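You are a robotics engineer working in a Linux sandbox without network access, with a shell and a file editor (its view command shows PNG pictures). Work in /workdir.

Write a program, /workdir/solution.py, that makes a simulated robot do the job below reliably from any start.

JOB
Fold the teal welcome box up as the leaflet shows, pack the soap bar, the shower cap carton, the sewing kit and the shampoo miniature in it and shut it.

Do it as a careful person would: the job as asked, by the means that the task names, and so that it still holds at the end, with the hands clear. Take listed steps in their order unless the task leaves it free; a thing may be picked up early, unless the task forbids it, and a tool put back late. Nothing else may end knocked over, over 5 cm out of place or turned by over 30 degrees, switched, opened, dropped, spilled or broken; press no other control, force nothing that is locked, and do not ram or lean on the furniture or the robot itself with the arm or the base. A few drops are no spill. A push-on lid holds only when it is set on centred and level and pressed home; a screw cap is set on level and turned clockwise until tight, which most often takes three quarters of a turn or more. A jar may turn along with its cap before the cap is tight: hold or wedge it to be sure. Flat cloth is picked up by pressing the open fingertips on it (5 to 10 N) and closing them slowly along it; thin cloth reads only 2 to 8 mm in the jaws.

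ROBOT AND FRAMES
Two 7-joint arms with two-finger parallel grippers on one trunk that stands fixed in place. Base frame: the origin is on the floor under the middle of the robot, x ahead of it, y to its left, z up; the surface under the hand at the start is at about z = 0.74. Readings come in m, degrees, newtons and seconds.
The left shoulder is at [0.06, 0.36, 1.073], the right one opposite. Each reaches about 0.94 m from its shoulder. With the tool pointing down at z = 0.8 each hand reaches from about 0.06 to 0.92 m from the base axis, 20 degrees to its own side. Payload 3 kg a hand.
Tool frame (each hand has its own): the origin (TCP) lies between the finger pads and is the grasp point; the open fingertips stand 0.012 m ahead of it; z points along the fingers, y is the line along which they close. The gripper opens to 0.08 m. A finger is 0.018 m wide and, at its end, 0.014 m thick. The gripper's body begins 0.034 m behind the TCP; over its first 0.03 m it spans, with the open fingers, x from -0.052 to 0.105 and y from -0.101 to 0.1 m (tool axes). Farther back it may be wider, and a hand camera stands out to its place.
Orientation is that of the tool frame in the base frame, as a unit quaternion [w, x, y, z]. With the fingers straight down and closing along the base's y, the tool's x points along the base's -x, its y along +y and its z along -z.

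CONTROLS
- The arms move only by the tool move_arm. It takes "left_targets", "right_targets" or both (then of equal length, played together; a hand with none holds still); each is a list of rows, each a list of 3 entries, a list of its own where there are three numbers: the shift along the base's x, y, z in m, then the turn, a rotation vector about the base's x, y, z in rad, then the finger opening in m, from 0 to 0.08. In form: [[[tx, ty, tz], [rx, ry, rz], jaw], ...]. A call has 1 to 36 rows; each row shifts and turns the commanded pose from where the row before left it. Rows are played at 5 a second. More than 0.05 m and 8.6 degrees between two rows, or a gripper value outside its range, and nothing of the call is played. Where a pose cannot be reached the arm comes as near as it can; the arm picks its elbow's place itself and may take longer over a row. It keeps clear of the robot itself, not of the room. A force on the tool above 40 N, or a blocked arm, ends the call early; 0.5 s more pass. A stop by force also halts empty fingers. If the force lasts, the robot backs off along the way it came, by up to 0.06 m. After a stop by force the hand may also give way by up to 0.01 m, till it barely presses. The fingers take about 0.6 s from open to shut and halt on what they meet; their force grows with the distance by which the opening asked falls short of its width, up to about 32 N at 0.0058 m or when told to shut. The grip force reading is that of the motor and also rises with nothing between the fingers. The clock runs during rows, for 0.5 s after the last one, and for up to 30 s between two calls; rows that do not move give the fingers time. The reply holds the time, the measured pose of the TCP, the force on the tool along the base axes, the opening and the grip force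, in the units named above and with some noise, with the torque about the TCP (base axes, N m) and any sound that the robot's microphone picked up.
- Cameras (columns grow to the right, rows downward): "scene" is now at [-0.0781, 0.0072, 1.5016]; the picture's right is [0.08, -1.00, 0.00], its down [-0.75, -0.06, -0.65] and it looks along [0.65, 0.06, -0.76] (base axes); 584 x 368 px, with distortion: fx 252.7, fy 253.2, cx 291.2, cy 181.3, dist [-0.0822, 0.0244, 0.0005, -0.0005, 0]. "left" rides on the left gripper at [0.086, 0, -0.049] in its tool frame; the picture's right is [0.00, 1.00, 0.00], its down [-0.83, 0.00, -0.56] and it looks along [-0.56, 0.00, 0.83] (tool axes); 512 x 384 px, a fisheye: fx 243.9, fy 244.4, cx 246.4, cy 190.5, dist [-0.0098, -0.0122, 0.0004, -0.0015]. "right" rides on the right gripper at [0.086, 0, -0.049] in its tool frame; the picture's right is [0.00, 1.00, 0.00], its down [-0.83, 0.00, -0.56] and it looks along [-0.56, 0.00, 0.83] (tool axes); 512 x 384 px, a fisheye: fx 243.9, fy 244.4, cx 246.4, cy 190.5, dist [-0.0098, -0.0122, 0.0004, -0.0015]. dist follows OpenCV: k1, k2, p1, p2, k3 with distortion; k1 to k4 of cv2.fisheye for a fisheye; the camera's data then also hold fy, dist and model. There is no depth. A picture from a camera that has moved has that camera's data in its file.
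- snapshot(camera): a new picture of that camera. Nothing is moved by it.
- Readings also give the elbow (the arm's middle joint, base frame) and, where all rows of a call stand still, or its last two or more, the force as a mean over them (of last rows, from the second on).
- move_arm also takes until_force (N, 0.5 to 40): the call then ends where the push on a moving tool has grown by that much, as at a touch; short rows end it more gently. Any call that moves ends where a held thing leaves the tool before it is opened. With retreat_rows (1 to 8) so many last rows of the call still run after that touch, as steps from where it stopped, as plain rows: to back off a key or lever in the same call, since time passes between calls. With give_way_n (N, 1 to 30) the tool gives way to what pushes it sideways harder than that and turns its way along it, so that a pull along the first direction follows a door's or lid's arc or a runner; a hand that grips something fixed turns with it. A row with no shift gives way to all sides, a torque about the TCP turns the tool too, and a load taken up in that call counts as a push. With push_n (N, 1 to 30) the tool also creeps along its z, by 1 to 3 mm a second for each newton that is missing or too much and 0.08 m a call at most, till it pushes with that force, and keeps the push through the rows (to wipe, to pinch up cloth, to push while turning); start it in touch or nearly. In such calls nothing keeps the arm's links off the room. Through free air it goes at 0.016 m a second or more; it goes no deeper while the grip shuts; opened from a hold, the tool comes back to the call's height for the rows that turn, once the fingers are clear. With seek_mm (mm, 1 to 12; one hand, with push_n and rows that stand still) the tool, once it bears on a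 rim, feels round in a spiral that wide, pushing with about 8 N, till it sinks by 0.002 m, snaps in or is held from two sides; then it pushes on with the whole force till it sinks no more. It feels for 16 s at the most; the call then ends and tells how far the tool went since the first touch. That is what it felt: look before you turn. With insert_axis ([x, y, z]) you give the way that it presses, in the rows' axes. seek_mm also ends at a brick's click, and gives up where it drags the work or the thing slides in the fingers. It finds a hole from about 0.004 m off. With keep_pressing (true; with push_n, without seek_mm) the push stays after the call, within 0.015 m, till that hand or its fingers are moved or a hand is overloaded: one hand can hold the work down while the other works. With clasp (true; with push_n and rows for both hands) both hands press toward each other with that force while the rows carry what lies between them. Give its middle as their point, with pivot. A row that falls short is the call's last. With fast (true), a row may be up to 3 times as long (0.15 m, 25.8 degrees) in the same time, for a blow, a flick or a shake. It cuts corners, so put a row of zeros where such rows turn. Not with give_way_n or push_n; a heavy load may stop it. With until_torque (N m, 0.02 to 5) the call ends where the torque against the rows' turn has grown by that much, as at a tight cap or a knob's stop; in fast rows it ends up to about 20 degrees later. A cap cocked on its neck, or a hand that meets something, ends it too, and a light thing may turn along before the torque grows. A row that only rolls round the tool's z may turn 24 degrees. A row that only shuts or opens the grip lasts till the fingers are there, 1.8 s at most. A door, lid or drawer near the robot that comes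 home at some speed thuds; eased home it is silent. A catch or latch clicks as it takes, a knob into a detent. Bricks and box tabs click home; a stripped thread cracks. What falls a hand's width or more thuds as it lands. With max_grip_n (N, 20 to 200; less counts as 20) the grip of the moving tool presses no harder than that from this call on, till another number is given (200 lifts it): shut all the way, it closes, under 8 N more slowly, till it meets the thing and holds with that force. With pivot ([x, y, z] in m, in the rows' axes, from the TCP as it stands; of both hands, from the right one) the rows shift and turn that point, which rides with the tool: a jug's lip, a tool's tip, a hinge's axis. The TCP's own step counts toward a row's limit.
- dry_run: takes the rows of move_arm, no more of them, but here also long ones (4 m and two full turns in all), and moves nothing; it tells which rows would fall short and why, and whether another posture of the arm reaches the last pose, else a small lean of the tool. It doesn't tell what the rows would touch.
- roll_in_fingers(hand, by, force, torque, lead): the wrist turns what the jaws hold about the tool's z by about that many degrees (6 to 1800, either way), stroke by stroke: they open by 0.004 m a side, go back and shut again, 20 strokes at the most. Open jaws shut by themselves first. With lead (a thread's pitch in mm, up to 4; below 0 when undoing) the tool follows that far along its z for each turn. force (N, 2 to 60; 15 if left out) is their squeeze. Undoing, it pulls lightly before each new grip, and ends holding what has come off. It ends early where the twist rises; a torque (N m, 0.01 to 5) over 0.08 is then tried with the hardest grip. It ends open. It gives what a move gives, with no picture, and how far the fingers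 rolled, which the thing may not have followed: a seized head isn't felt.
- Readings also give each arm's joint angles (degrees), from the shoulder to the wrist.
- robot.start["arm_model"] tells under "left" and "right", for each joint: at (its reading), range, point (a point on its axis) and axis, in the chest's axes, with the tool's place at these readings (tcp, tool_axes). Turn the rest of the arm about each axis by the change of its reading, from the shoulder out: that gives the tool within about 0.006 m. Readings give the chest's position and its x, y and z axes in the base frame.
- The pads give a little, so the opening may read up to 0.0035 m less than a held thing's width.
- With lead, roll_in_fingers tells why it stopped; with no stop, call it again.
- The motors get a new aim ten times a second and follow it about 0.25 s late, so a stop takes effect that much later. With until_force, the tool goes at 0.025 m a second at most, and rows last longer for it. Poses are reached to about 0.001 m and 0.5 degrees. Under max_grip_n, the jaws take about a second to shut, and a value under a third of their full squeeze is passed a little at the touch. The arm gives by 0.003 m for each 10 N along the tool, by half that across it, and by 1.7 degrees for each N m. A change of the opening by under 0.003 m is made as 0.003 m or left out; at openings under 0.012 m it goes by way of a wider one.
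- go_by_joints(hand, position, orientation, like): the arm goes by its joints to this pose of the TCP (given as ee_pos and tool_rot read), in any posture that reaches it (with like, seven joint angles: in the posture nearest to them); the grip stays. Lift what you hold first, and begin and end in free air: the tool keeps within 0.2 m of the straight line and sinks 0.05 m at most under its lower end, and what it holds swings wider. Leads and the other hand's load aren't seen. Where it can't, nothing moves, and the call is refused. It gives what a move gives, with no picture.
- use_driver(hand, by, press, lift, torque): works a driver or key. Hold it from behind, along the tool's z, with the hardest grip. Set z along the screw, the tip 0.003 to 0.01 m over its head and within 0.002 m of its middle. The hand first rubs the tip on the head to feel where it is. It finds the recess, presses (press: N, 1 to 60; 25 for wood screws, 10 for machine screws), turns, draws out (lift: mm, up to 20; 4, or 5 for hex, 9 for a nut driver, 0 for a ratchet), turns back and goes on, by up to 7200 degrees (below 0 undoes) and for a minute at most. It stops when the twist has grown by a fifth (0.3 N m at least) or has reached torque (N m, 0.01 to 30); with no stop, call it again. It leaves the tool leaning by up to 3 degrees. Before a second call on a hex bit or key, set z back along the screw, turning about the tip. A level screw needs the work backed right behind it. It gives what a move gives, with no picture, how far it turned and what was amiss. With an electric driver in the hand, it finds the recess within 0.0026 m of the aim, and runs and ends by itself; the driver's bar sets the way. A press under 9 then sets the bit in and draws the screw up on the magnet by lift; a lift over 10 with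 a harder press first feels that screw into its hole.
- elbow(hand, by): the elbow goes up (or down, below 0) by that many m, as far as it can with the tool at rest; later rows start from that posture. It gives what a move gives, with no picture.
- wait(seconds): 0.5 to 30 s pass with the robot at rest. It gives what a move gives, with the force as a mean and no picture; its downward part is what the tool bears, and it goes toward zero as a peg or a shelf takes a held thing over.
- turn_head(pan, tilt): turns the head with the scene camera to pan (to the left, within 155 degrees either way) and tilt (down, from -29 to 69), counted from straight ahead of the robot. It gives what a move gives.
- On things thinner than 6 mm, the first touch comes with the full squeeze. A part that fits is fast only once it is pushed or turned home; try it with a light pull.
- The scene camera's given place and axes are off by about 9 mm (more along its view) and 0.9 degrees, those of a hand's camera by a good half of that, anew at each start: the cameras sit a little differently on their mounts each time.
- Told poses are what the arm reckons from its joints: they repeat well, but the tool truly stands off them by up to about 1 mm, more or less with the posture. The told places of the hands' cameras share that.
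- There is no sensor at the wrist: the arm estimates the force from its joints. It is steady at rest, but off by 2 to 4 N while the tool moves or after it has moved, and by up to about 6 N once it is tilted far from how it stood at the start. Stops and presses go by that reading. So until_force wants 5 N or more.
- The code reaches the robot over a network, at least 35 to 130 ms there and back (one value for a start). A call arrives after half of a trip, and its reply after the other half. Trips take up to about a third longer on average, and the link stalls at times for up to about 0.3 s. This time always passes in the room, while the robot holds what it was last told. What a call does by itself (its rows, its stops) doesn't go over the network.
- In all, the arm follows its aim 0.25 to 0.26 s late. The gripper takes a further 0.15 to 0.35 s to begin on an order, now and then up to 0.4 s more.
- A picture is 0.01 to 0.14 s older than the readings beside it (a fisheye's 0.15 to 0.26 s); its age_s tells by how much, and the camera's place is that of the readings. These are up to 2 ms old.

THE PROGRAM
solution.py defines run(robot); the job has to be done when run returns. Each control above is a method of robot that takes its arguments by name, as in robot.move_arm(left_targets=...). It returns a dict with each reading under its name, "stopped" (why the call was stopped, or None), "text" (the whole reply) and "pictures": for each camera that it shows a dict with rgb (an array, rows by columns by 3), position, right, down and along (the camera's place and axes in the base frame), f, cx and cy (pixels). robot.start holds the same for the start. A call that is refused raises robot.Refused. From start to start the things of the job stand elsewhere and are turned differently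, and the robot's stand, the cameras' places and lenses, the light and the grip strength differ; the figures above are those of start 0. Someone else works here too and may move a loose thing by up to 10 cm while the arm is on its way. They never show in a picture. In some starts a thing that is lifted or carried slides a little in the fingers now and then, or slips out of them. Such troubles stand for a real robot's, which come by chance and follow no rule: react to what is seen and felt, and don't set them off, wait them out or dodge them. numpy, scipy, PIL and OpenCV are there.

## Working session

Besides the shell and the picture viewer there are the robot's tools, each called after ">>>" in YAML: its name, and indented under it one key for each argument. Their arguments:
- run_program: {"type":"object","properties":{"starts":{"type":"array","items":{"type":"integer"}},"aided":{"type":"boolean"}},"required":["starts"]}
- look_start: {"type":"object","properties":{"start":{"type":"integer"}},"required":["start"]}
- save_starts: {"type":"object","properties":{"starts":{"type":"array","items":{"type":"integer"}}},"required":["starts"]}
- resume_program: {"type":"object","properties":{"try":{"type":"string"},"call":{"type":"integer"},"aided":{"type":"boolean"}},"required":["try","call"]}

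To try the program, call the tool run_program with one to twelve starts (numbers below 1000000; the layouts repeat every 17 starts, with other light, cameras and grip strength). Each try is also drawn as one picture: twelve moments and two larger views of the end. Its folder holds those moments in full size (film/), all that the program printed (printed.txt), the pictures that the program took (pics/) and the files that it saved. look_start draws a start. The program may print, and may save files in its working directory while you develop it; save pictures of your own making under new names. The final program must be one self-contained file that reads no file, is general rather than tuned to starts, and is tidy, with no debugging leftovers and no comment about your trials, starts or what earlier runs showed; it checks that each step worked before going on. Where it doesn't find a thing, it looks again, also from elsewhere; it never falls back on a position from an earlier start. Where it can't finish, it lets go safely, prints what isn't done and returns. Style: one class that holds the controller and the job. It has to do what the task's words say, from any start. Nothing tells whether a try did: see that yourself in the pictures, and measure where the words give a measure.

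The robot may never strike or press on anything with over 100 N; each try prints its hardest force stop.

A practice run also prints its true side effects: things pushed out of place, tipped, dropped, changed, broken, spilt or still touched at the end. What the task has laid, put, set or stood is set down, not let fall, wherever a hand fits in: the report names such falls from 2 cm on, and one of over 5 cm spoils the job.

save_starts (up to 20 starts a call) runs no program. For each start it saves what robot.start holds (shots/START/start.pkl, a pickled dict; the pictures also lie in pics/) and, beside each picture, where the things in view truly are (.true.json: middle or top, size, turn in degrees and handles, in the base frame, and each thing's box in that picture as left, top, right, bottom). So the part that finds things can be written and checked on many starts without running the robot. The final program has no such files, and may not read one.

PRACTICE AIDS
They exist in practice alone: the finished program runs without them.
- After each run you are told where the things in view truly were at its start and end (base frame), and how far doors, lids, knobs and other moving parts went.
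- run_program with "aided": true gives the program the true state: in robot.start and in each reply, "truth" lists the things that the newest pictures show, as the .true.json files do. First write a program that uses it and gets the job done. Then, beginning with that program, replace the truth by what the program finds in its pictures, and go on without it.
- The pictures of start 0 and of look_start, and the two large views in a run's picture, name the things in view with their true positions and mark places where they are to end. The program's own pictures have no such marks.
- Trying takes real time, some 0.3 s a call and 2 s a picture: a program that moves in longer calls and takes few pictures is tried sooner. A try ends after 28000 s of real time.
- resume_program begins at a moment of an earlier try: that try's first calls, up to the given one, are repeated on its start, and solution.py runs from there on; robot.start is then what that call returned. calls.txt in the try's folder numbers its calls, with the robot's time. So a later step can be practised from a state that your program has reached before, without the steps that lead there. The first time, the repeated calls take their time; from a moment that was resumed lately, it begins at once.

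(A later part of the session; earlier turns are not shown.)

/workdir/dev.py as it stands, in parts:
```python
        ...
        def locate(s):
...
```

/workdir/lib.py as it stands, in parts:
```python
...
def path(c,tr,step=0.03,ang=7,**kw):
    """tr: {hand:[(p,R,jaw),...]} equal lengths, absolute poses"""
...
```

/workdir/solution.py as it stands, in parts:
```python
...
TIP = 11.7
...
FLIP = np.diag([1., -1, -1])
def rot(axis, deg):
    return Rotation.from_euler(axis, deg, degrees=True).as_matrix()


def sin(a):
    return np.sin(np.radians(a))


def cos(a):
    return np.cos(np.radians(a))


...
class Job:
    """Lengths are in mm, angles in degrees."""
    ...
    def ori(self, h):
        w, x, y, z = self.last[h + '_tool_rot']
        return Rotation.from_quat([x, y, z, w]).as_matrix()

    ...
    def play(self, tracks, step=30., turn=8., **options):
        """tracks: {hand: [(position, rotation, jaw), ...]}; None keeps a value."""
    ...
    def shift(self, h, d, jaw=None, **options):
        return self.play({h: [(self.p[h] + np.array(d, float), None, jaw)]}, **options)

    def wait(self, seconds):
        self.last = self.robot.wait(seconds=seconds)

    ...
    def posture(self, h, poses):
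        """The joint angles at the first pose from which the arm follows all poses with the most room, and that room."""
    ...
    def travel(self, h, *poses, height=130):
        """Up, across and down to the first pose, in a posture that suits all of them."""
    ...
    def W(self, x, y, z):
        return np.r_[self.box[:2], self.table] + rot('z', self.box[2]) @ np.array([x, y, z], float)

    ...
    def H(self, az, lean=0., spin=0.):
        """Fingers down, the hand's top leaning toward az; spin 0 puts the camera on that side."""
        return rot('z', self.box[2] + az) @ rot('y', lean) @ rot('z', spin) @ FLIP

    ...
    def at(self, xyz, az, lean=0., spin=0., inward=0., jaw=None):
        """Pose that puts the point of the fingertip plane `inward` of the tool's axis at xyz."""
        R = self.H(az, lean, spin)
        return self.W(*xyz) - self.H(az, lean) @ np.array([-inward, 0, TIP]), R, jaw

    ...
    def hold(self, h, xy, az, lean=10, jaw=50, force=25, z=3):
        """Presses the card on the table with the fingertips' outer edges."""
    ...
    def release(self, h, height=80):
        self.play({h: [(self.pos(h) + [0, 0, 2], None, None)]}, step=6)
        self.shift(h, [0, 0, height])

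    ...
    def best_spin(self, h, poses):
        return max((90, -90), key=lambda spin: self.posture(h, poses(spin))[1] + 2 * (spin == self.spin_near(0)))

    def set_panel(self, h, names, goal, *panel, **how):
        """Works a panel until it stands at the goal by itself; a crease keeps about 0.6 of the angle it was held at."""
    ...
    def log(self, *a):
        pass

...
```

>>> resume_program:
  try: "068_start9"
  call: 594
  aided: true

```text
start 9: the program ran to its end; ended at 1006 s after 32 calls; force stops 1, the hardest at 40 N; side effects: welcome box roll is still touched; picture: runs/069_start9/film.png
truly, at the start (base frame, m): teal welcome box middle [0.556, -0.142, 0.741], turned -161.0 degrees; soap bar middle [0.689, 0.364, 0.752], turned -16.0 degrees; teal welcome box inside top [0.556, -0.143, 0.743], turned -161.0 degrees; shower cap carton middle [0.778, 0.333, 0.752], turned -25.0 degrees; sewing kit middle [0.662, 0.285, 0.752], turned -23.0 degrees; shampoo miniature middle [0.748, 0.254, 0.752], turned -14.0 degrees; teal welcome box back wall middle [0.582, -0.217, 0.741], turned to -0.0 degrees (shut 90.0, open 0.0); teal welcome box left side middle [0.666, -0.103, 0.741], turned to 0.0 degrees (shut 90.0, open 0.0); teal welcome box front wall middle [0.53, -0.066, 0.741], turned to -0.0 degrees (shut 90.0, open 0.0); teal welcome box left back ear middle [0.692, -0.178, 0.741], turned to 0.0 degrees (shut 90.0, open 0.0); teal welcome box lid middle [0.606, -0.287, 0.741], turned to -0.0 degrees (shut 90.0, open 0.0); teal welcome box right side middle [0.445, -0.18, 0.741], turned to 0.0 degrees (shut 90.0, open 0.0); teal welcome box right back ear middle [0.471, -0.255, 0.741], turned to 0.0 degrees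 (shut 90.0, open 0.0); teal welcome box wall top middle [0.522, -0.044, 0.741], turned to 0.0 degrees (shut 90.0, open 0.0); teal welcome box left lid wing middle [0.708, -0.255, 0.741], turned to 0.0 degrees (shut 90.0, open 0.0); teal welcome box left front ear middle [0.64, -0.026, 0.741], turned to -0.0 degrees (shut 90.0, open 0.0)
truly, at the end (base frame, m): teal welcome box middle [0.545, -0.185, 0.741], turned -162.0 degrees; soap bar middle [0.689, 0.364, 0.752], turned -16.0 degrees; teal welcome box inside top [0.546, -0.187, 0.743], turned -162.0 degrees; shower cap carton middle [0.778, 0.333, 0.752], turned -25.0 degrees; sewing kit middle [0.662, 0.285, 0.752], turned -23.0 degrees; shampoo miniature middle [0.748, 0.254, 0.752], turned -14.0 degrees; teal welcome box wall top middle [0.528, -0.132, 0.782], turned to 92.5 degrees (shut 90.0, open 0.0); teal welcome box inner wall middle [0.529, -0.136, 0.762], turned to 86.5 degrees (shut 90.0, open 0.0); teal welcome box front wall middle [0.527, -0.129, 0.762], turned to 89.3 degrees (shut 90.0, open 0.0); teal welcome box lid flap middle [0.609, -0.377, 0.771], turned to 102.3 degrees (shut 90.0, open 0.0); teal welcome box lid middle [0.594, -0.331, 0.751], turned to -1.0 degrees (shut 90.0, open 0.0); teal welcome box right side middle [0.454, -0.215, 0.762], turned to 90.6 degrees (shut 90.0, open 0.0); teal welcome box left side middle [0.637, -0.155, 0.762], turned to 90.5 degrees (shut 90.0, open 0.0); teal welcome box right lid wing middle [0.51, -0.36, 0.765], turned to 103.2 degrees (shut 90.0, open 0.0); teal welcome box left lid wing middle [0.678, -0.304, 0.765], turned to 103.2 degrees (shut 90.0, open 0.0); teal welcome box right back ear middle [0.494, -0.264, 0.762], turned to 83.1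 degrees (shut 90.0, open 0.0)
truly, parts that move: teal welcome box back wall turns from 90 (shut) to 0 (open) degrees: -0 at the start, -0 to 23.1 on the way, 5.7 at the end; teal welcome box left side turns from 90 (shut) to 0 (open) degrees: 0 at the start, 0 to 91.4 on the way, 90.5 at the end; teal welcome box front wall turns from 90 (shut) to 0 (open) degrees: -0 at the start, -0 to 90.7 on the way, 89.3 at the end; teal welcome box left back ear turns from 90 (shut) to 0 (open) degrees: 0 at the start, 0 to 83 on the way, 83 at the end; teal welcome box lid turns from 90 (shut) to 0 (open) degrees: -0 at the start, -1 to 13.9 on the way, -1 at the end; teal welcome box right side turns from 90 (shut) to 0 (open) degrees: 0 at the start, 0 to 91.4 on the way, 90.6 at the end; teal welcome box right back ear turns from 90 (shut) to 0 (open) degrees: 0 at the start, 0 to 83.1 on the way, 83.1 at the end; teal welcome box wall top turns from 90 (shut) to 0 (open) degrees: 0 at the start, 0 to 92.5 on the way, 92.5 at the end
```

```bash
cd /workdir; cat log.txt
```

```text
#595 locate | 544,-185,742,-162,0 LS=91 lbe=83 rbe=83 FW=89 WT=80 lw=103 rw=103 FLAP=103 ?
#608 hold L [  0.5 -46.1  48.2] F[ 1.9  0.7 19.7] w69.8 g0 | 545,-185,741,-162,0 RS=91 FW=91 WT=86 IW=93 ?
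#609 locate | 545,-185,741,-162,0  ?
#614 clamp R [  0.4 204.   19.7] F[2.2 0.4 2.7] w2.5 g31 | 545,-185,742,-162,0 WT=88 IW=90 FLAP=102 ?
#616 up L [  0.3 -47.3  48. ] F[ 1.6 -2.9 20.1] w69.8 g0 R [  0.2 167.2 101.6] F[ 1.8  3.2 -2.6] w2.5 g19 | 545,-185,744,-162,2 WT=92 IW=87 BW=22 LID=14 FLAP=101 ?
#620 open R [ -0.1 188.1  69.9] F[-1.6  1.3 -1.1] w24.5 g0 | 545,-185,741,-162,0 BW=6 LID=-1 FLAP=102 ?
#622 locate | 545,-185,741,-162,0  ?
   ! #626 stopped in row 7 (right hand): the force on the tool passed its limit at 40 N (the readings are from after the stop); the commanded pose is now the measured one
Trouble('a hand was stopped on its way down') [('<module>', 21), ('travel', 165)] 
end #626 1006.4
```

```bash
cd /workdir; cat > exp.py <<'EOF'
j.n0=594; j.locate()
j.watch=('BW','LID'); 
u=lambda a:np.array([cos(a),sin(a)])
def lid(b,l,r,d): return [59.1,1.5]+40.9*u(b)+r*u(b+l)+d*u(b+l+90)
h='right'
def clamp(t,spin,jaw=None):
    l=min(t/2,12); f=t+104; return j.at((0,*(lid(t-l,l,108.4,0)+18*u(f))),-90,f-90,spin,0,jaw)
def push(b,l,spin,lean,r=96,d=-1.5,low=0):
    y,z=lid(b,l,r,d); return j.at((0,y,max(z,low)),90,lean,-spin,-40,80)
spin=j.best_spin(h,lambda s:[clamp(0,s),clamp(42,s),push(10,0,s,30),push(90,0,s,42),push(90,90,s,5)])
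j.travel(h,j.at((0,200,120),-90,0,spin,0,25))
j.hold('left',(0,-55),-90,lean=30,jaw=70,force=22,z=45); j.log('hold','left')
j.locate()
j.travel(h,clamp(0,spin,25),clamp(42,spin))
j.play({h:[(None,None,0)]},max_grip_n=20); j.log('clamp',h)
j.play({h:[clamp(b,spin) for b in range(3,43,3)]}); j.log('up',h); j.wait(8)
j.play({h:[clamp(b,spin) for b in range(39,13,-3)]})
j.play({h:[(None,None,25)]}); j.log('open',h)
j.shift(h,j.ori(h)@[0,0,-40]); j.locate()
j.travel(h,push(0,0,spin,30,r=125,low=10),push(90,0,spin,42),push(90,90,spin,5))
j.play({h:[push(0,0,spin,30,r=108,low=10),push(8,0,spin,30,r=103,low=10)]},step=3); j.log('under',h)
for bs in ((12,16,20,24,28),range(32,62,4),range(64,91,3)):
    j.play({h:[push(b,0,spin,np.interp(b,[12,40],[30,42]),np.interp(b,[8,50],[103,94])) for b in bs]}); j.log('B %d'%b if 0 else 'B',h)
j.play({h:[push(90,l,spin,42,94) for l in np.linspace(4,32,8)]}); j.log('32')
j.release('left',10); j.shift('left',j.H(-90,60)@[0,0,-150]); j.log('free',h)
for ls in ((36,40,44),(48,52,56),(60,64,68),(72,76,80),(84,88,90),(92,93),(95,)):
    j.play({h:[push(90,l,spin,min(42,max(85-l,0)),94) for l in ls]},step=4); j.log('L %d'%ls[-1],h)
j.wait(5)
j.shift(h,[0,0,12],step=3); j.log('off',h)
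j.shift(h,[0,0,60],step=5); j.log('off',h); j.wait(5); j.log('off',h)
EOF
python fake.py
```

```text
#658 off R [  0.  -74.7 107.7] F[ 0.  0. 25.] w80.0 g10 | 510,-190,741,170,0  ?
end #658 0.0
```

>>> resume_program:
  try: "068_start9"
  call: 594
  aided: true

```text
start 9: the program ran to its end; ended at 1051 s after 68 calls; force stops 0; side effects: none; picture: runs/070_start9/film.png
truly, at the start (base frame, m): teal welcome box middle [0.556, -0.142, 0.741], turned -161.0 degrees; soap bar middle [0.689, 0.364, 0.752], turned -16.0 degrees; teal welcome box inside top [0.556, -0.143, 0.743], turned -161.0 degrees; shower cap carton middle [0.778, 0.333, 0.752], turned -25.0 degrees; sewing kit middle [0.662, 0.285, 0.752], turned -23.0 degrees; shampoo miniature middle [0.748, 0.254, 0.752], turned -14.0 degrees; teal welcome box back wall middle [0.582, -0.217, 0.741], turned to -0.0 degrees (shut 90.0, open 0.0); teal welcome box left side middle [0.666, -0.103, 0.741], turned to 0.0 degrees (shut 90.0, open 0.0); teal welcome box front wall middle [0.53, -0.066, 0.741], turned to -0.0 degrees (shut 90.0, open 0.0); teal welcome box left back ear middle [0.692, -0.178, 0.741], turned to 0.0 degrees (shut 90.0, open 0.0); teal welcome box lid middle [0.606, -0.287, 0.741], turned to -0.0 degrees (shut 90.0, open 0.0); teal welcome box right side middle [0.445, -0.18, 0.741], turned to 0.0 degrees (shut 90.0, open 0.0); teal welcome box right back ear middle [0.471, -0.255, 0.741], turned to 0.0 degrees (shut 90.0, open 0.0); teal welcome box wall top middle [0.522, -0.044, 0.741], turned to 0.0 degrees (shut 90.0, open 0.0); teal welcome box left lid wing middle [0.708, -0.255, 0.741], turned to 0.0 degrees (shut 90.0, open 0.0); teal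 welcome box left front ear middle [0.64, -0.026, 0.741], turned to -0.0 degrees (shut 90.0, open 0.0)
truly, at the end (base frame, m): teal welcome box middle [0.476, 0.017, 0.741], turned -161.0 degrees; soap bar middle [0.689, 0.364, 0.752], turned -16.0 degrees; teal welcome box inside top [0.476, 0.016, 0.743], turned -161.0 degrees; shower cap carton middle [0.778, 0.333, 0.752], turned -25.0 degrees; sewing kit middle [0.662, 0.285, 0.752], turned -23.0 degrees; shampoo miniature middle [0.748, 0.254, 0.752], turned -14.0 degrees; teal welcome box lid flap middle [0.523, -0.123, 0.855], turned to 103.8 degrees (shut 90.0, open 0.0); teal welcome box lid middle [0.516, -0.103, 0.807], turned to 10.6 degrees (shut 90.0, open 0.0); teal welcome box left lid wing middle [0.597, -0.066, 0.819], turned to 103.1 degrees (shut 90.0, open 0.0); teal welcome box right lid wing middle [0.43, -0.123, 0.819], turned to 103.1 degrees (shut 90.0, open 0.0); teal welcome box back wall middle [0.5, -0.054, 0.754], turned to 38.0 degrees (shut 90.0, open 0.0); teal welcome box wall top middle [0.458, 0.071, 0.783], turned to 90.0 degrees (shut 90.0, open 0.0); teal welcome box left back ear middle [0.564, -0.014, 0.762], turned to 85.2 degrees (shut 90.0, open 0.0); teal welcome box inner wall middle [0.459, 0.067, 0.762], turned to 89.0 degrees (shut 90.0, open 0.0); teal welcome box right back ear middle [0.425, -0.061, 0.762], turned to 85.3 degrees (shut 90.0, open 0.0); teal welcome box front wall middle [0.457, 0.074, 0.762], turned to 89.3 degrees (shut 90.0, open 0.0)
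truly, parts that move: teal welcome box back wall turns from 90 (shut) to 0 (open) degrees: -0 at the start, -0 to 90.6 on the way, 38 at the end; teal welcome box left side turns from 90 (shut) to 0 (open) degrees: 0 at the start, 0 to 91.4 on the way, 90 at the end; teal welcome box front wall turns from 90 (shut) to 0 (open) degrees: -0 at the start, -0 to 90.7 on the way, 89.3 at the end; teal welcome box left back ear turns from 90 (shut) to 0 (open) degrees: 0 at the start, 0 to 90.1 on the way, 85.2 at the end; teal welcome box lid turns from 90 (shut) to 0 (open) degrees: -0 at the start, -1.9 to 29.9 on the way, 10.6 at the end; teal welcome box right side turns from 90 (shut) to 0 (open) degrees: 0 at the start, 0 to 91.3 on the way, 90 at the end; teal welcome box right back ear turns from 90 (shut) to 0 (open) degrees: 0 at the start, 0 to 90.1 on the way, 85.3 at the end; teal welcome box wall top turns from 90 (shut) to 0 (open) degrees: 0 at the start, 0 to 90 on the way, 90 at the end
```

```bash
cd /workdir; cat log.txt
```

```text
#595 locate | 544,-185,742,-162,0 LS=91 lfe=90 lbe=83 rbe=83 WT=80 lw=103 rw=103 FLAP=103 ?
#607 hold L [ -0.4 -45.8  48.4] F[ 2.1  0.1 18.8] w69.8 g0 | 545,-185,741,-162,0 RS=91 FW=91 WT=85 IW=94 ?BW
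#608 locate | 545,-185,741,-162,0  ?BW
#610 locate | 545,-185,741,-162,0  ?
#615 clamp R [  0.1 203.8  18.6] F[-2.1  1.9 -2.5] w2.5 g31 | 545,-185,742,-162,0 WT=87 IW=92 ?
   ! #616 right hand out of reach, approached as far as the arm can: row 13 (row 13: the arm would meet the other arm; short by 0.007 m and 3.0 degrees)
#617 up R [ -0.  171.9  93.9] F[ 0.1  3.  -1.8] w2.5 g19 | 545,-186,743,-162,2 lfe=91 WT=90 IW=89 BW=19 LID=14 FLAP=105 ?
   ! #619 right hand out of reach, approached as far as the arm can: row 1 (row 1: the arm would meet the other arm; short by 0.008 m and 3.0 degrees)
#621 open R [  0.3 171.   94.2] F[-1.6  0.9 -1.5] w24.5 g0 | 545,-186,741,-162,0 lfe=90 BW=6 LID=-2 FLAP=103 ?
   ! #622 right hand out of reach, approached as far as the arm can: row 1 (row 1: the arm would meet the other arm; short by 0.02 m and 0.0 degrees)
#623 locate | 545,-186,741,-162,0  ?
   posture right [ -61.   40.   56.  118.   -7.   52. -202.] room 7 [ -62.   40.   56.  118.   -8.   52. -201.]
#629 under R [  0.5 168.   39.8] F[-0.1  2.3 -1.8] w80.0 g0 | 545,-186,742,-162,0 BW=9 LID=1 ?
#631 B R [ -0.  151.1  89.8] F[-0.5  1.2 -1.9] w80.0 g0 | 545,-185,743,-162,2 BW=20 LID=10 ?
#633 B R [  0.3  98.3 144.2] F[-0.3 -0.2 -1.9] w80.0 g0 | 545,-185,743,-162,2 LS=90 RS=90 lfe=90 lbe=86 rbe=86 BW=49 LID=12 ?
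#635 B R [  0.1  35.3 163. ] F[ 0.2  0.6 -2.4] w80.0 g0 | 545,-186,743,-162,1 lbe=89 rbe=89 BW=80 LID=10 ?
#637 32 L [ -0.3 -47.5  48. ] F[-0.5 -1.7 18.6] w69.8 g0 R [ -0.2 -19.1 150.1] F[-0.3  0.4 -2. ] w80.0 g0 | 545,-185,743,-162,1 lbe=90 rbe=90 BW=91 LID=30 ?
#641 free R [ -0.5 -19.7 149.5] F[ 0.7 -0.4 -1.5] w80.0 g0 | 502,-52,741,-162,0 lfe=90 FW=89 BW=43 LID=11 ?
#643 L 44 R [ -0.3 -35.3 137. ] F[-0.3 -1.3 -1.8] w80.0 g0 | 493,-27,743,-162,1 BW=39 ?
#645 L 56 R [ -0.  -52.9 115.1] F[ 0.3  0.  -0.5] w80.0 g0 | 490,-20,741,-161,0 rbe=85 ?
#647 L 68 R [ -0.1 -65.3  90.7] F[-1.2  0.2 -2.6] w80.0 g0 | 490,-20,741,-161,0 lbe=85 ?
#649 L 80 R [ -0.4 -72.9  63.3] F[-1.3  1.9  0.1] w80.0 g0 | 484,4,750,-162,8 FLAP=115 ?
#651 L 90 R [  0.2 -74.5  43.1] F[-1.   0.2  0.8] w80.0 g0 | 478,13,760,-162,18 FLAP=118 ?
#653 L 93 R [  0.5 -74.4  38.2] F[-2.  -0.2  1.1] w80.0 g0 | 477,15,762,-162,20 FLAP=119 ?
#655 L 95 R [ -0.4 -74.4  34.7] F[-1.2  0.4  1. ] w80.0 g0 | 477,16,764,-161,22 FLAP=120 ?
#658 off R [ -0.3 -74.4  46.8] F[-0.3 -1.2 -2.1] w80.0 g0 | 477,15,759,-161,18 FLAP=111 ?
#660 off R [  0.1 -70.5 104.3] F[-2.4  7.8 -8.9] w80.0 g0 | 476,17,741,-161,0 BW=38 FLAP=104 ?
#662 off R [  0.1 -70.5 104.3] F[-2.5  8.  -9.1] w80.0 g0 | 476,17,741,-161,0  ?
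end #662 1051.1
```

```bash
cd /workdir; cat > exp.py <<'EOF'
j.n0=594; j.locate()
j.watch=('BW','LID'); j.verbose=False
u=lambda a:np.array([cos(a),sin(a)])
def lid(b,l,r,d): return [59.1,1.5]+40.9*u(b)+r*u(b+l)+d*u(b+l+90)
h='right'
def clamp(t,s,jaw=None):
    l=min(t/2,8); R=rot('z',j.box[2])@rot('x',t)@rot('y',-15*s)@rot('x',-20)@rot('z',90)@FLIP
    return j.W(s*(92.5-19*sin(15)),*lid(t-l,l,65,19*cos(15)))-R@[0,0,TIP],R,jaw
def push(b,l,lean,r=96,d=-1.5,low=0):
    y,z=lid(b,l,r,d); return j.at((0,y,max(z,low)),90,lean,0,8.7,70)
rooms={s:j.posture(h,[clamp(0,s),clamp(42,s)])[1] for s in (1,-1)}; print(rooms); s=max(rooms,key=rooms.get)
j.travel(h,j.at((0,200,120),90,0,0,0,25))
j.hold('left',(0,-56),-90,lean=36,jaw=70,force=20,z=45); j.log('hold','left')
j.locate()
j.travel(h,clamp(0,s,25),clamp(42,s))
j.play({h:[(None,None,0)]},max_grip_n=20); j.log('clamp',h)
j.play({h:[clamp(b,s) for b in range(3,43,3)]}); j.log('up',h); j.wait(8)
j.play({h:[clamp(b,s) for b in range(39,13,-3)]})
j.play({h:[(None,None,25)]}); j.log('open',h)
j.shift(h,j.ori(h)@[0,0,-40]); j.locate()
j.travel(h,push(0,0,24,r=125,low=10),push(90,0,45),push(90,90,5))
j.play({h:[push(0,0,24,r=110,low=10),push(8,0,24,r=103,low=10)]},step=3); j.log('under',h)
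for bs in ((12,16,20,24,28),range(32,62,4),range(64,91,3)):
    j.play({h:[push(b,0,np.interp(b,[12,40],[24,45]),np.interp(b,[8,50],[103,92])) for b in bs]}); j.log('B',h)
for ls in (range(4,37,4),(40,44),(48,52)):
    j.play({h:[push(90,l,min(45,87-l),92) for l in ls]}); j.log('L %d'%ls[-1],h)
j.release('left',3); j.shift('left',j.H(-90,70)@[0,0,-150]); j.log('free',h)
for ls in ((56,60,64,68),(72,76,80),(84,88,90),(92,93),(95,)):
    j.play({h:[push(90,l,max(87-l,0),92) for l in ls]},step=4); j.log('L %d'%ls[-1],h)
j.wait(5)
j.shift(h,[0,0,12],step=3); j.log('off',h)
j.shift(h,[0,0,60],step=5); j.log('off',h); j.wait(5); j.log('off',h)
EOF
python fake.py; head -3 log.txt; cat runs/066_start9/pics/480_right.json | head -c 300
```

```text
#664 off R [ -0.  -24.  107.9] F[ 0.  0. 25.] w70.0 g10 | 510,-190,741,170,0  ?
end #664 0.0
#595 locate | 510,-190,741,170,0 LS=30 RS=30 lfe=30 rfe=30 lbe=30 rbe=30 FW=30 WT=30 IW=30 BW=30 LID=30 lw=30 rw=30 FLAP=30 ?
{1: np.float64(17.32316915365803), -1: np.float64(21.239162512878515)}
#611 hold L [ -0. -49.  56.] F[ 0.  0. 25.] w70.0 g10 | 510,-190,741,170,0  ?
{"position": [0.5446, -0.2633, 0.7464], "right": [-0.9428, -0.3334, 0.0017], "down": [-0.0807, 0.2333, 0.969], "along": [-0.3235, 0.9135, -0.2468], "f": 243.9, "cx": 246.4, "cy": 190.5, "fy": 244.4, "dist": [-0.0098, -0.0122, 0.0004, -0.0015], "model": "fisheye", "age_s": 0.256}
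```

>>> resume_program:
  try: "068_start9"
  call: 594
  aided: true

```text
start 9: the program ran to its end; ended at 1048 s after 68 calls; force stops 0; side effects: welcome box lid is still touched; picture: runs/071_start9/film.png
truly, at the start (base frame, m): teal welcome box middle [0.556, -0.142, 0.741], turned -161.0 degrees; soap bar middle [0.689, 0.364, 0.752], turned -16.0 degrees; teal welcome box inside top [0.556, -0.143, 0.743], turned -161.0 degrees; shower cap carton middle [0.778, 0.333, 0.752], turned -25.0 degrees; sewing kit middle [0.662, 0.285, 0.752], turned -23.0 degrees; shampoo miniature middle [0.748, 0.254, 0.752], turned -14.0 degrees; teal welcome box back wall middle [0.582, -0.217, 0.741], turned to -0.0 degrees (shut 90.0, open 0.0); teal welcome box left side middle [0.666, -0.103, 0.741], turned to 0.0 degrees (shut 90.0, open 0.0); teal welcome box front wall middle [0.53, -0.066, 0.741], turned to -0.0 degrees (shut 90.0, open 0.0); teal welcome box left back ear middle [0.692, -0.178, 0.741], turned to 0.0 degrees (shut 90.0, open 0.0); teal welcome box lid middle [0.606, -0.287, 0.741], turned to -0.0 degrees (shut 90.0, open 0.0); teal welcome box right side middle [0.445, -0.18, 0.741], turned to 0.0 degrees (shut 90.0, open 0.0); teal welcome box right back ear middle [0.471, -0.255, 0.741], turned to 0.0 degrees (shut 90.0, open 0.0); teal welcome box wall top middle [0.522, -0.044, 0.741], turned to 0.0 degrees (shut 90.0, open 0.0); teal welcome box left lid wing middle [0.708, -0.255, 0.741], turned to 0.0 degrees (shut 90.0, open 0.0); teal welcome box left front ear middle [0.64, -0.026, 0.741], turned to -0.0 degrees (shut 90.0, open 0.0)
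truly, at the end (base frame, m): teal welcome box middle [0.526, -0.128, 0.741], turned -162.0 degrees; soap bar middle [0.689, 0.364, 0.752], turned -16.0 degrees; teal welcome box inside top [0.526, -0.129, 0.743], turned -162.0 degrees; shower cap carton middle [0.778, 0.333, 0.752], turned -25.0 degrees; sewing kit middle [0.662, 0.285, 0.752], turned -23.0 degrees; teal welcome box lid flap middle [0.527, -0.13, 0.853], turned to 103.2 degrees (shut 90.0, open 0.0); teal welcome box lid middle [0.54, -0.17, 0.822], turned to 61.8 degrees (shut 90.0, open 0.0); teal welcome box right lid wing middle [0.451, -0.185, 0.816], turned to 103.1 degrees (shut 90.0, open 0.0); teal welcome box left lid wing middle [0.62, -0.13, 0.816], turned to 103.1 degrees (shut 90.0, open 0.0); teal welcome box back wall middle [0.547, -0.192, 0.76], turned to 64.5 degrees (shut 90.0, open 0.0); teal welcome box wall top middle [0.509, -0.075, 0.783], turned to 82.8 degrees (shut 90.0, open 0.0); teal welcome box front wall middle [0.508, -0.071, 0.762], turned to 89.3 degrees (shut 90.0, open 0.0); teal welcome box right side middle [0.434, -0.158, 0.762], turned to 89.8 degrees (shut 90.0, open 0.0); teal welcome box left side middle [0.618, -0.098, 0.762], turned to 89.8 degrees (shut 90.0, open 0.0); amenity tray middle [0.719, 0.309, 0.745], turned -20.0 degrees
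truly, parts that move: teal welcome box back wall turns from 90 (shut) to 0 (open) degrees: -0 at the start, -0 to 90.6 on the way, 64.5 at the end; teal welcome box left side turns from 90 (shut) to 0 (open) degrees: 0 at the start, 0 to 91.4 on the way, 89.8 at the end; teal welcome box front wall turns from 90 (shut) to 0 (open) degrees: -0 at the start, -0 to 90.7 on the way, 89.3 at the end; teal welcome box left back ear turns from 90 (shut) to 0 (open) degrees: 0 at the start, 0 to 90.1 on the way, 87.6 at the end; teal welcome box lid turns from 90 (shut) to 0 (open) degrees: -0 at the start, -0.3 to 93.6 on the way, 61.8 at the end; teal welcome box right side turns from 90 (shut) to 0 (open) degrees: 0 at the start, 0 to 91.3 on the way, 89.8 at the end; teal welcome box right back ear turns from 90 (shut) to 0 (open) degrees: 0 at the start, 0 to 90.1 on the way, 87.6 at the end; teal welcome box wall top turns from 90 (shut) to 0 (open) degrees: 0 at the start, 0 to 82.8 on the way, 82.8 at the end
```

```bash
cd /workdir; cat log.txt
```

```text
#595 locate | 544,-185,742,-162,0 LS=91 lfe=90 lbe=83 rbe=83 WT=80 lw=103 rw=103 FLAP=103 ?
{1: np.float64(29.953139257186088), -1: np.float64(29.97412188764034)}
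#607 hold L [ -0.7 -48.5  49.5] F[-0.1  0.1 17.8] w69.8 g0 | 544,-185,741,-162,0 RS=91 FW=90 IW=99 ?BW
#608 locate | 544,-185,741,-162,0  ?BW
#610 locate | 544,-185,741,-162,0  ?
#615 clamp R [-87.7 164.7  20.1] F[-1.4 -2.1 -0.5] w2.5 g31 | 544,-185,742,-162,0 lw=105 ?
#617 up R [-87.7 132.   82.3] F[-1.3  4.7 -0.5] w2.5 g19 | 545,-185,744,-162,2 LS=90 RS=90 lbe=84 rbe=84 WT=83 IW=96 BW=26 LID=12 ?
#621 open R [-87.5 157.7  41.3] F[ 1.1  0.9 -2. ] w24.5 g0 | 545,-185,741,-162,0 BW=9 LID=-0 lw=103 ?
#623 locate | 545,-185,741,-162,0  ?
#629 under R [ -0.  210.7  16.6] F[ 0.1  3.1 -1.7] w69.8 g0 | 545,-185,741,-162,0 BW=11 ?
#631 B R [ -0.3 189.7  60.8] F[ 0.3  0.7 -1.7] w69.8 g0 | 545,-185,742,-162,1 BW=24 LID=7 ?
#633 B R [ -0.3 133.6 109.4] F[ 0.7 -0.7 -2.3] w69.8 g0 | 545,-185,743,-162,2 lbe=86 rbe=86 BW=49 LID=11 ?
#635 B R [ -0.3  72.  127.9] F[ 0.5  0.3 -2.2] w69.8 g0 | 545,-185,742,-162,1 lbe=89 rbe=89 BW=80 ?
#637 L 36 R [  0.   13.3 111.6] F[-1.6  0.6 -1.5] w69.8 g0 | 545,-185,743,-162,1 lbe=90 rbe=90 BW=91 LID=34 ?
#639 L 44 R [ -0.2   3.6 104.4] F[-1.2  2.1  0.5] w69.8 g0 | 545,-185,742,-162,1 LID=42 ?
#641 L 52 R [-0.5 -4.  95.4] F[ 2.4  2.8 -0.3] w69.8 g0 | 545,-185,742,-162,0 LID=51 ?
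#645 free R [-1.  -4.3 95.4] F[ 1.3  1.3 -0.6] w69.8 g0 | 544,-182,741,-162,0  ?
#647 L 68 R [ -1.2 -16.6  76.2] F[0.6 1.6 1.4] w69.8 g0 | 543,-178,741,-161,0 LID=65 ?
#649 L 80 R [ -0.8 -21.7  58.8] F[-1.5  0.8 -0.9] w69.8 g0 | 543,-178,741,-161,0 LID=79 ?
#651 L 90 R [ -0.8 -23.1  43.6] F[-1.7 -0.2  0.6] w69.8 g0 | 543,-178,741,-161,0 LID=90 ?
#653 L 93 R [ -0.8 -23.1  39.7] F[-1.1 -0.2  2.4] w69.8 g0 | 543,-178,741,-161,0 LID=94 ?
#655 L 95 R [ -0.8 -23.1  39.5] F[ 1.5 -0.1  9.4] w69.8 g0 | 543,-178,741,-161,0  ?
#658 off R [ -0.9 -23.   47.7] F[-1.3  0.1 -0.3] w69.8 g0 | 543,-178,741,-161,0 LID=88 ?
#660 off R [ -0.4 -22.8 107.8] F[ 0.3 -1.1 -2.6] w69.8 g0 | 526,-128,741,-162,0 lbe=88 rbe=88 BW=65 LID=62 ?
#662 off R [ -0.3 -22.9 107.5] F[ 0.3 -1.  -2.5] w69.8 g0 | 526,-128,741,-162,0  ?
end #662 1048.0
```

```bash
cd /workdir
cat > /tmp/ik.py <<'EOF'
import sys; sys.path.insert(0,'/workdir')
import pickle,numpy as np
from solution import *
np.set_printoptions(precision=0,suppress=True,linewidth=160)
class R: start=pickle.load(open('shots/9/start.pkl','rb'))
j=Job(R)
print(R.start['arm_model']['left']['range'],R.start['arm_model']['right']['range'])
for box in ((540,-190,200),(510,-170,200),(555,-230,200),(540,-190,180),(540,-190,220)):
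    j.box=np.array(box,float); print(box)
    for lean,spin in ((36,0),(60,180),(68,180),(75,180),(85,180)):
        q,room=j.posture('left',[j.at((0,-54,130),-90,lean,spin),j.at((0,-54,45),-90,lean,spin)]); print('  L',lean,spin,q,'%.0f'%room)
    for spin in (90,-90):
        q,room=j.posture('right',[j.at((0,225,130),90,6,spin,54),j.at((0,225,14),90,6,spin,54),j.at((0,150,85),90,40,spin,54),j.at((0,60,127),90,45,spin,54),j.at((0,-8,96),90,45,spin,54),j.at((0,-26,44),90,5,spin,54)]); print('  R',spin,q,'%.0f'%room)
EOF
python /tmp/ik.py
```

```text
[[-164.0, 164.0], [-99.0, 99.0], [-164.0, 164.0], [6.0, 174.0], [-164.0, 164.0], [-33.0, 179.0], [-209.0, 119.0]] [[-164.0, 164.0], [-99.0, 99.0], [-164.0, 164.0], [6.0, 174.0], [-164.0, 164.0], [-33.0, 179.0], [-209.0, 119.0]]
(540, -190, 200)
  L 36 0 [ 67.  32. -18. 112.  85.  19. -94.] 27
  L 60 180 [-13.  67.  64. 125.   9. -29. 106.] 2
  L 68 180 [ 27.  32.  17. 115. 139.  35.  15.] -11
  L 75 180 [  7.  39.  36. 116. 139.  38.   2.] -9
  L 85 180 [-13.  56.  55. 116. 134.  39. -15.] -4
  R 90 [ -69.   46.   64.  115.  -45.   54. -182.] 15
  R -90 [-19.  23.   9. 118.   2.  42. -32.] 29
(510, -170, 200)
  L 36 0 [  58.   27.   -6.  118.   87.   13. -100.] 24
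  L 60 180 [ 38.  26.   8. 120. 137.  29.  23.] -12
  L 68 180 [ 28.  27.  16. 123. 142.  38.  13.] -14
  L 75 180 [ 18.  30.  24. 125. 143.  46.   6.] -13
  L 85 180 [-12.  49.  51. 124. 136.  46. -13.] -6
  R 90 [ -68.   36.   60.  123.  -36.   47. -185.] 12
  R -90 [-18.  19.   9. 125.   4.  40. -32.] 28
(555, -230, 200)
  L 36 0 [ 68.  37. -20. 104.  79.  20. -86.] 27
  L 60 180 [ 38.  36.  10. 104. 131.  23.  29.] -7
  L 68 180 [-12.  82.  69. 116.   4. -31.  97.] 2
  L 75 180 [ 18.  40.  28. 108. 141.  37.   7.] -11
  L 85 180 [-12.  67.  60. 106. 133.  31. -21.] -3
  R 90 [ -73.   55.   68.  109.  -53.   62. -182.] 16
  R -90 [-23.  26.   9. 112.   1.  45. -35.] 29
(540, -190, 180)
  L 36 0 [  46.   32.   -2.  108.   65.   29. -101.] 30
  L 60 180 [ 25.  34.  16. 109.  96.  37.  42.] 29
  L 68 180 [  5.  41.  36. 109.  95.  34.  32.] 30
  L 75 180 [  5.  43.  34. 110. 101.  43.  26.] 29
  L 85 180 [ -5.  51.  43. 109.  99.  46.  19.] 30
  R 90 [ -73.   20.   57.  137.  -19.   35. -182.] 16
  R -90 [-23.  11.   9. 138.   8.  33. -21.] 27
(540, -190, 220)
  L 36 0 [ 19.  35.  24. 111. -87.   4.  70.] 17
  L 60 180 [  39.   42.   11.  125.    2.  -46. -189.] -19
  L 68 180 [  39.   47.   11.  123.   -1.  -57. -188.] -28
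  L 75 180 [-11. 104.  78. 121.  -3. -62.  85.] -29
  L 85 180 [-11. 106.  72. 119. -21. -61.  96.] -28
  R 90 [ -54.   59.   64.   94.  -51.   67. -197.] 4
  R -90 [-14.  35.  10.  97.  -2.  52. -44.] 30
```

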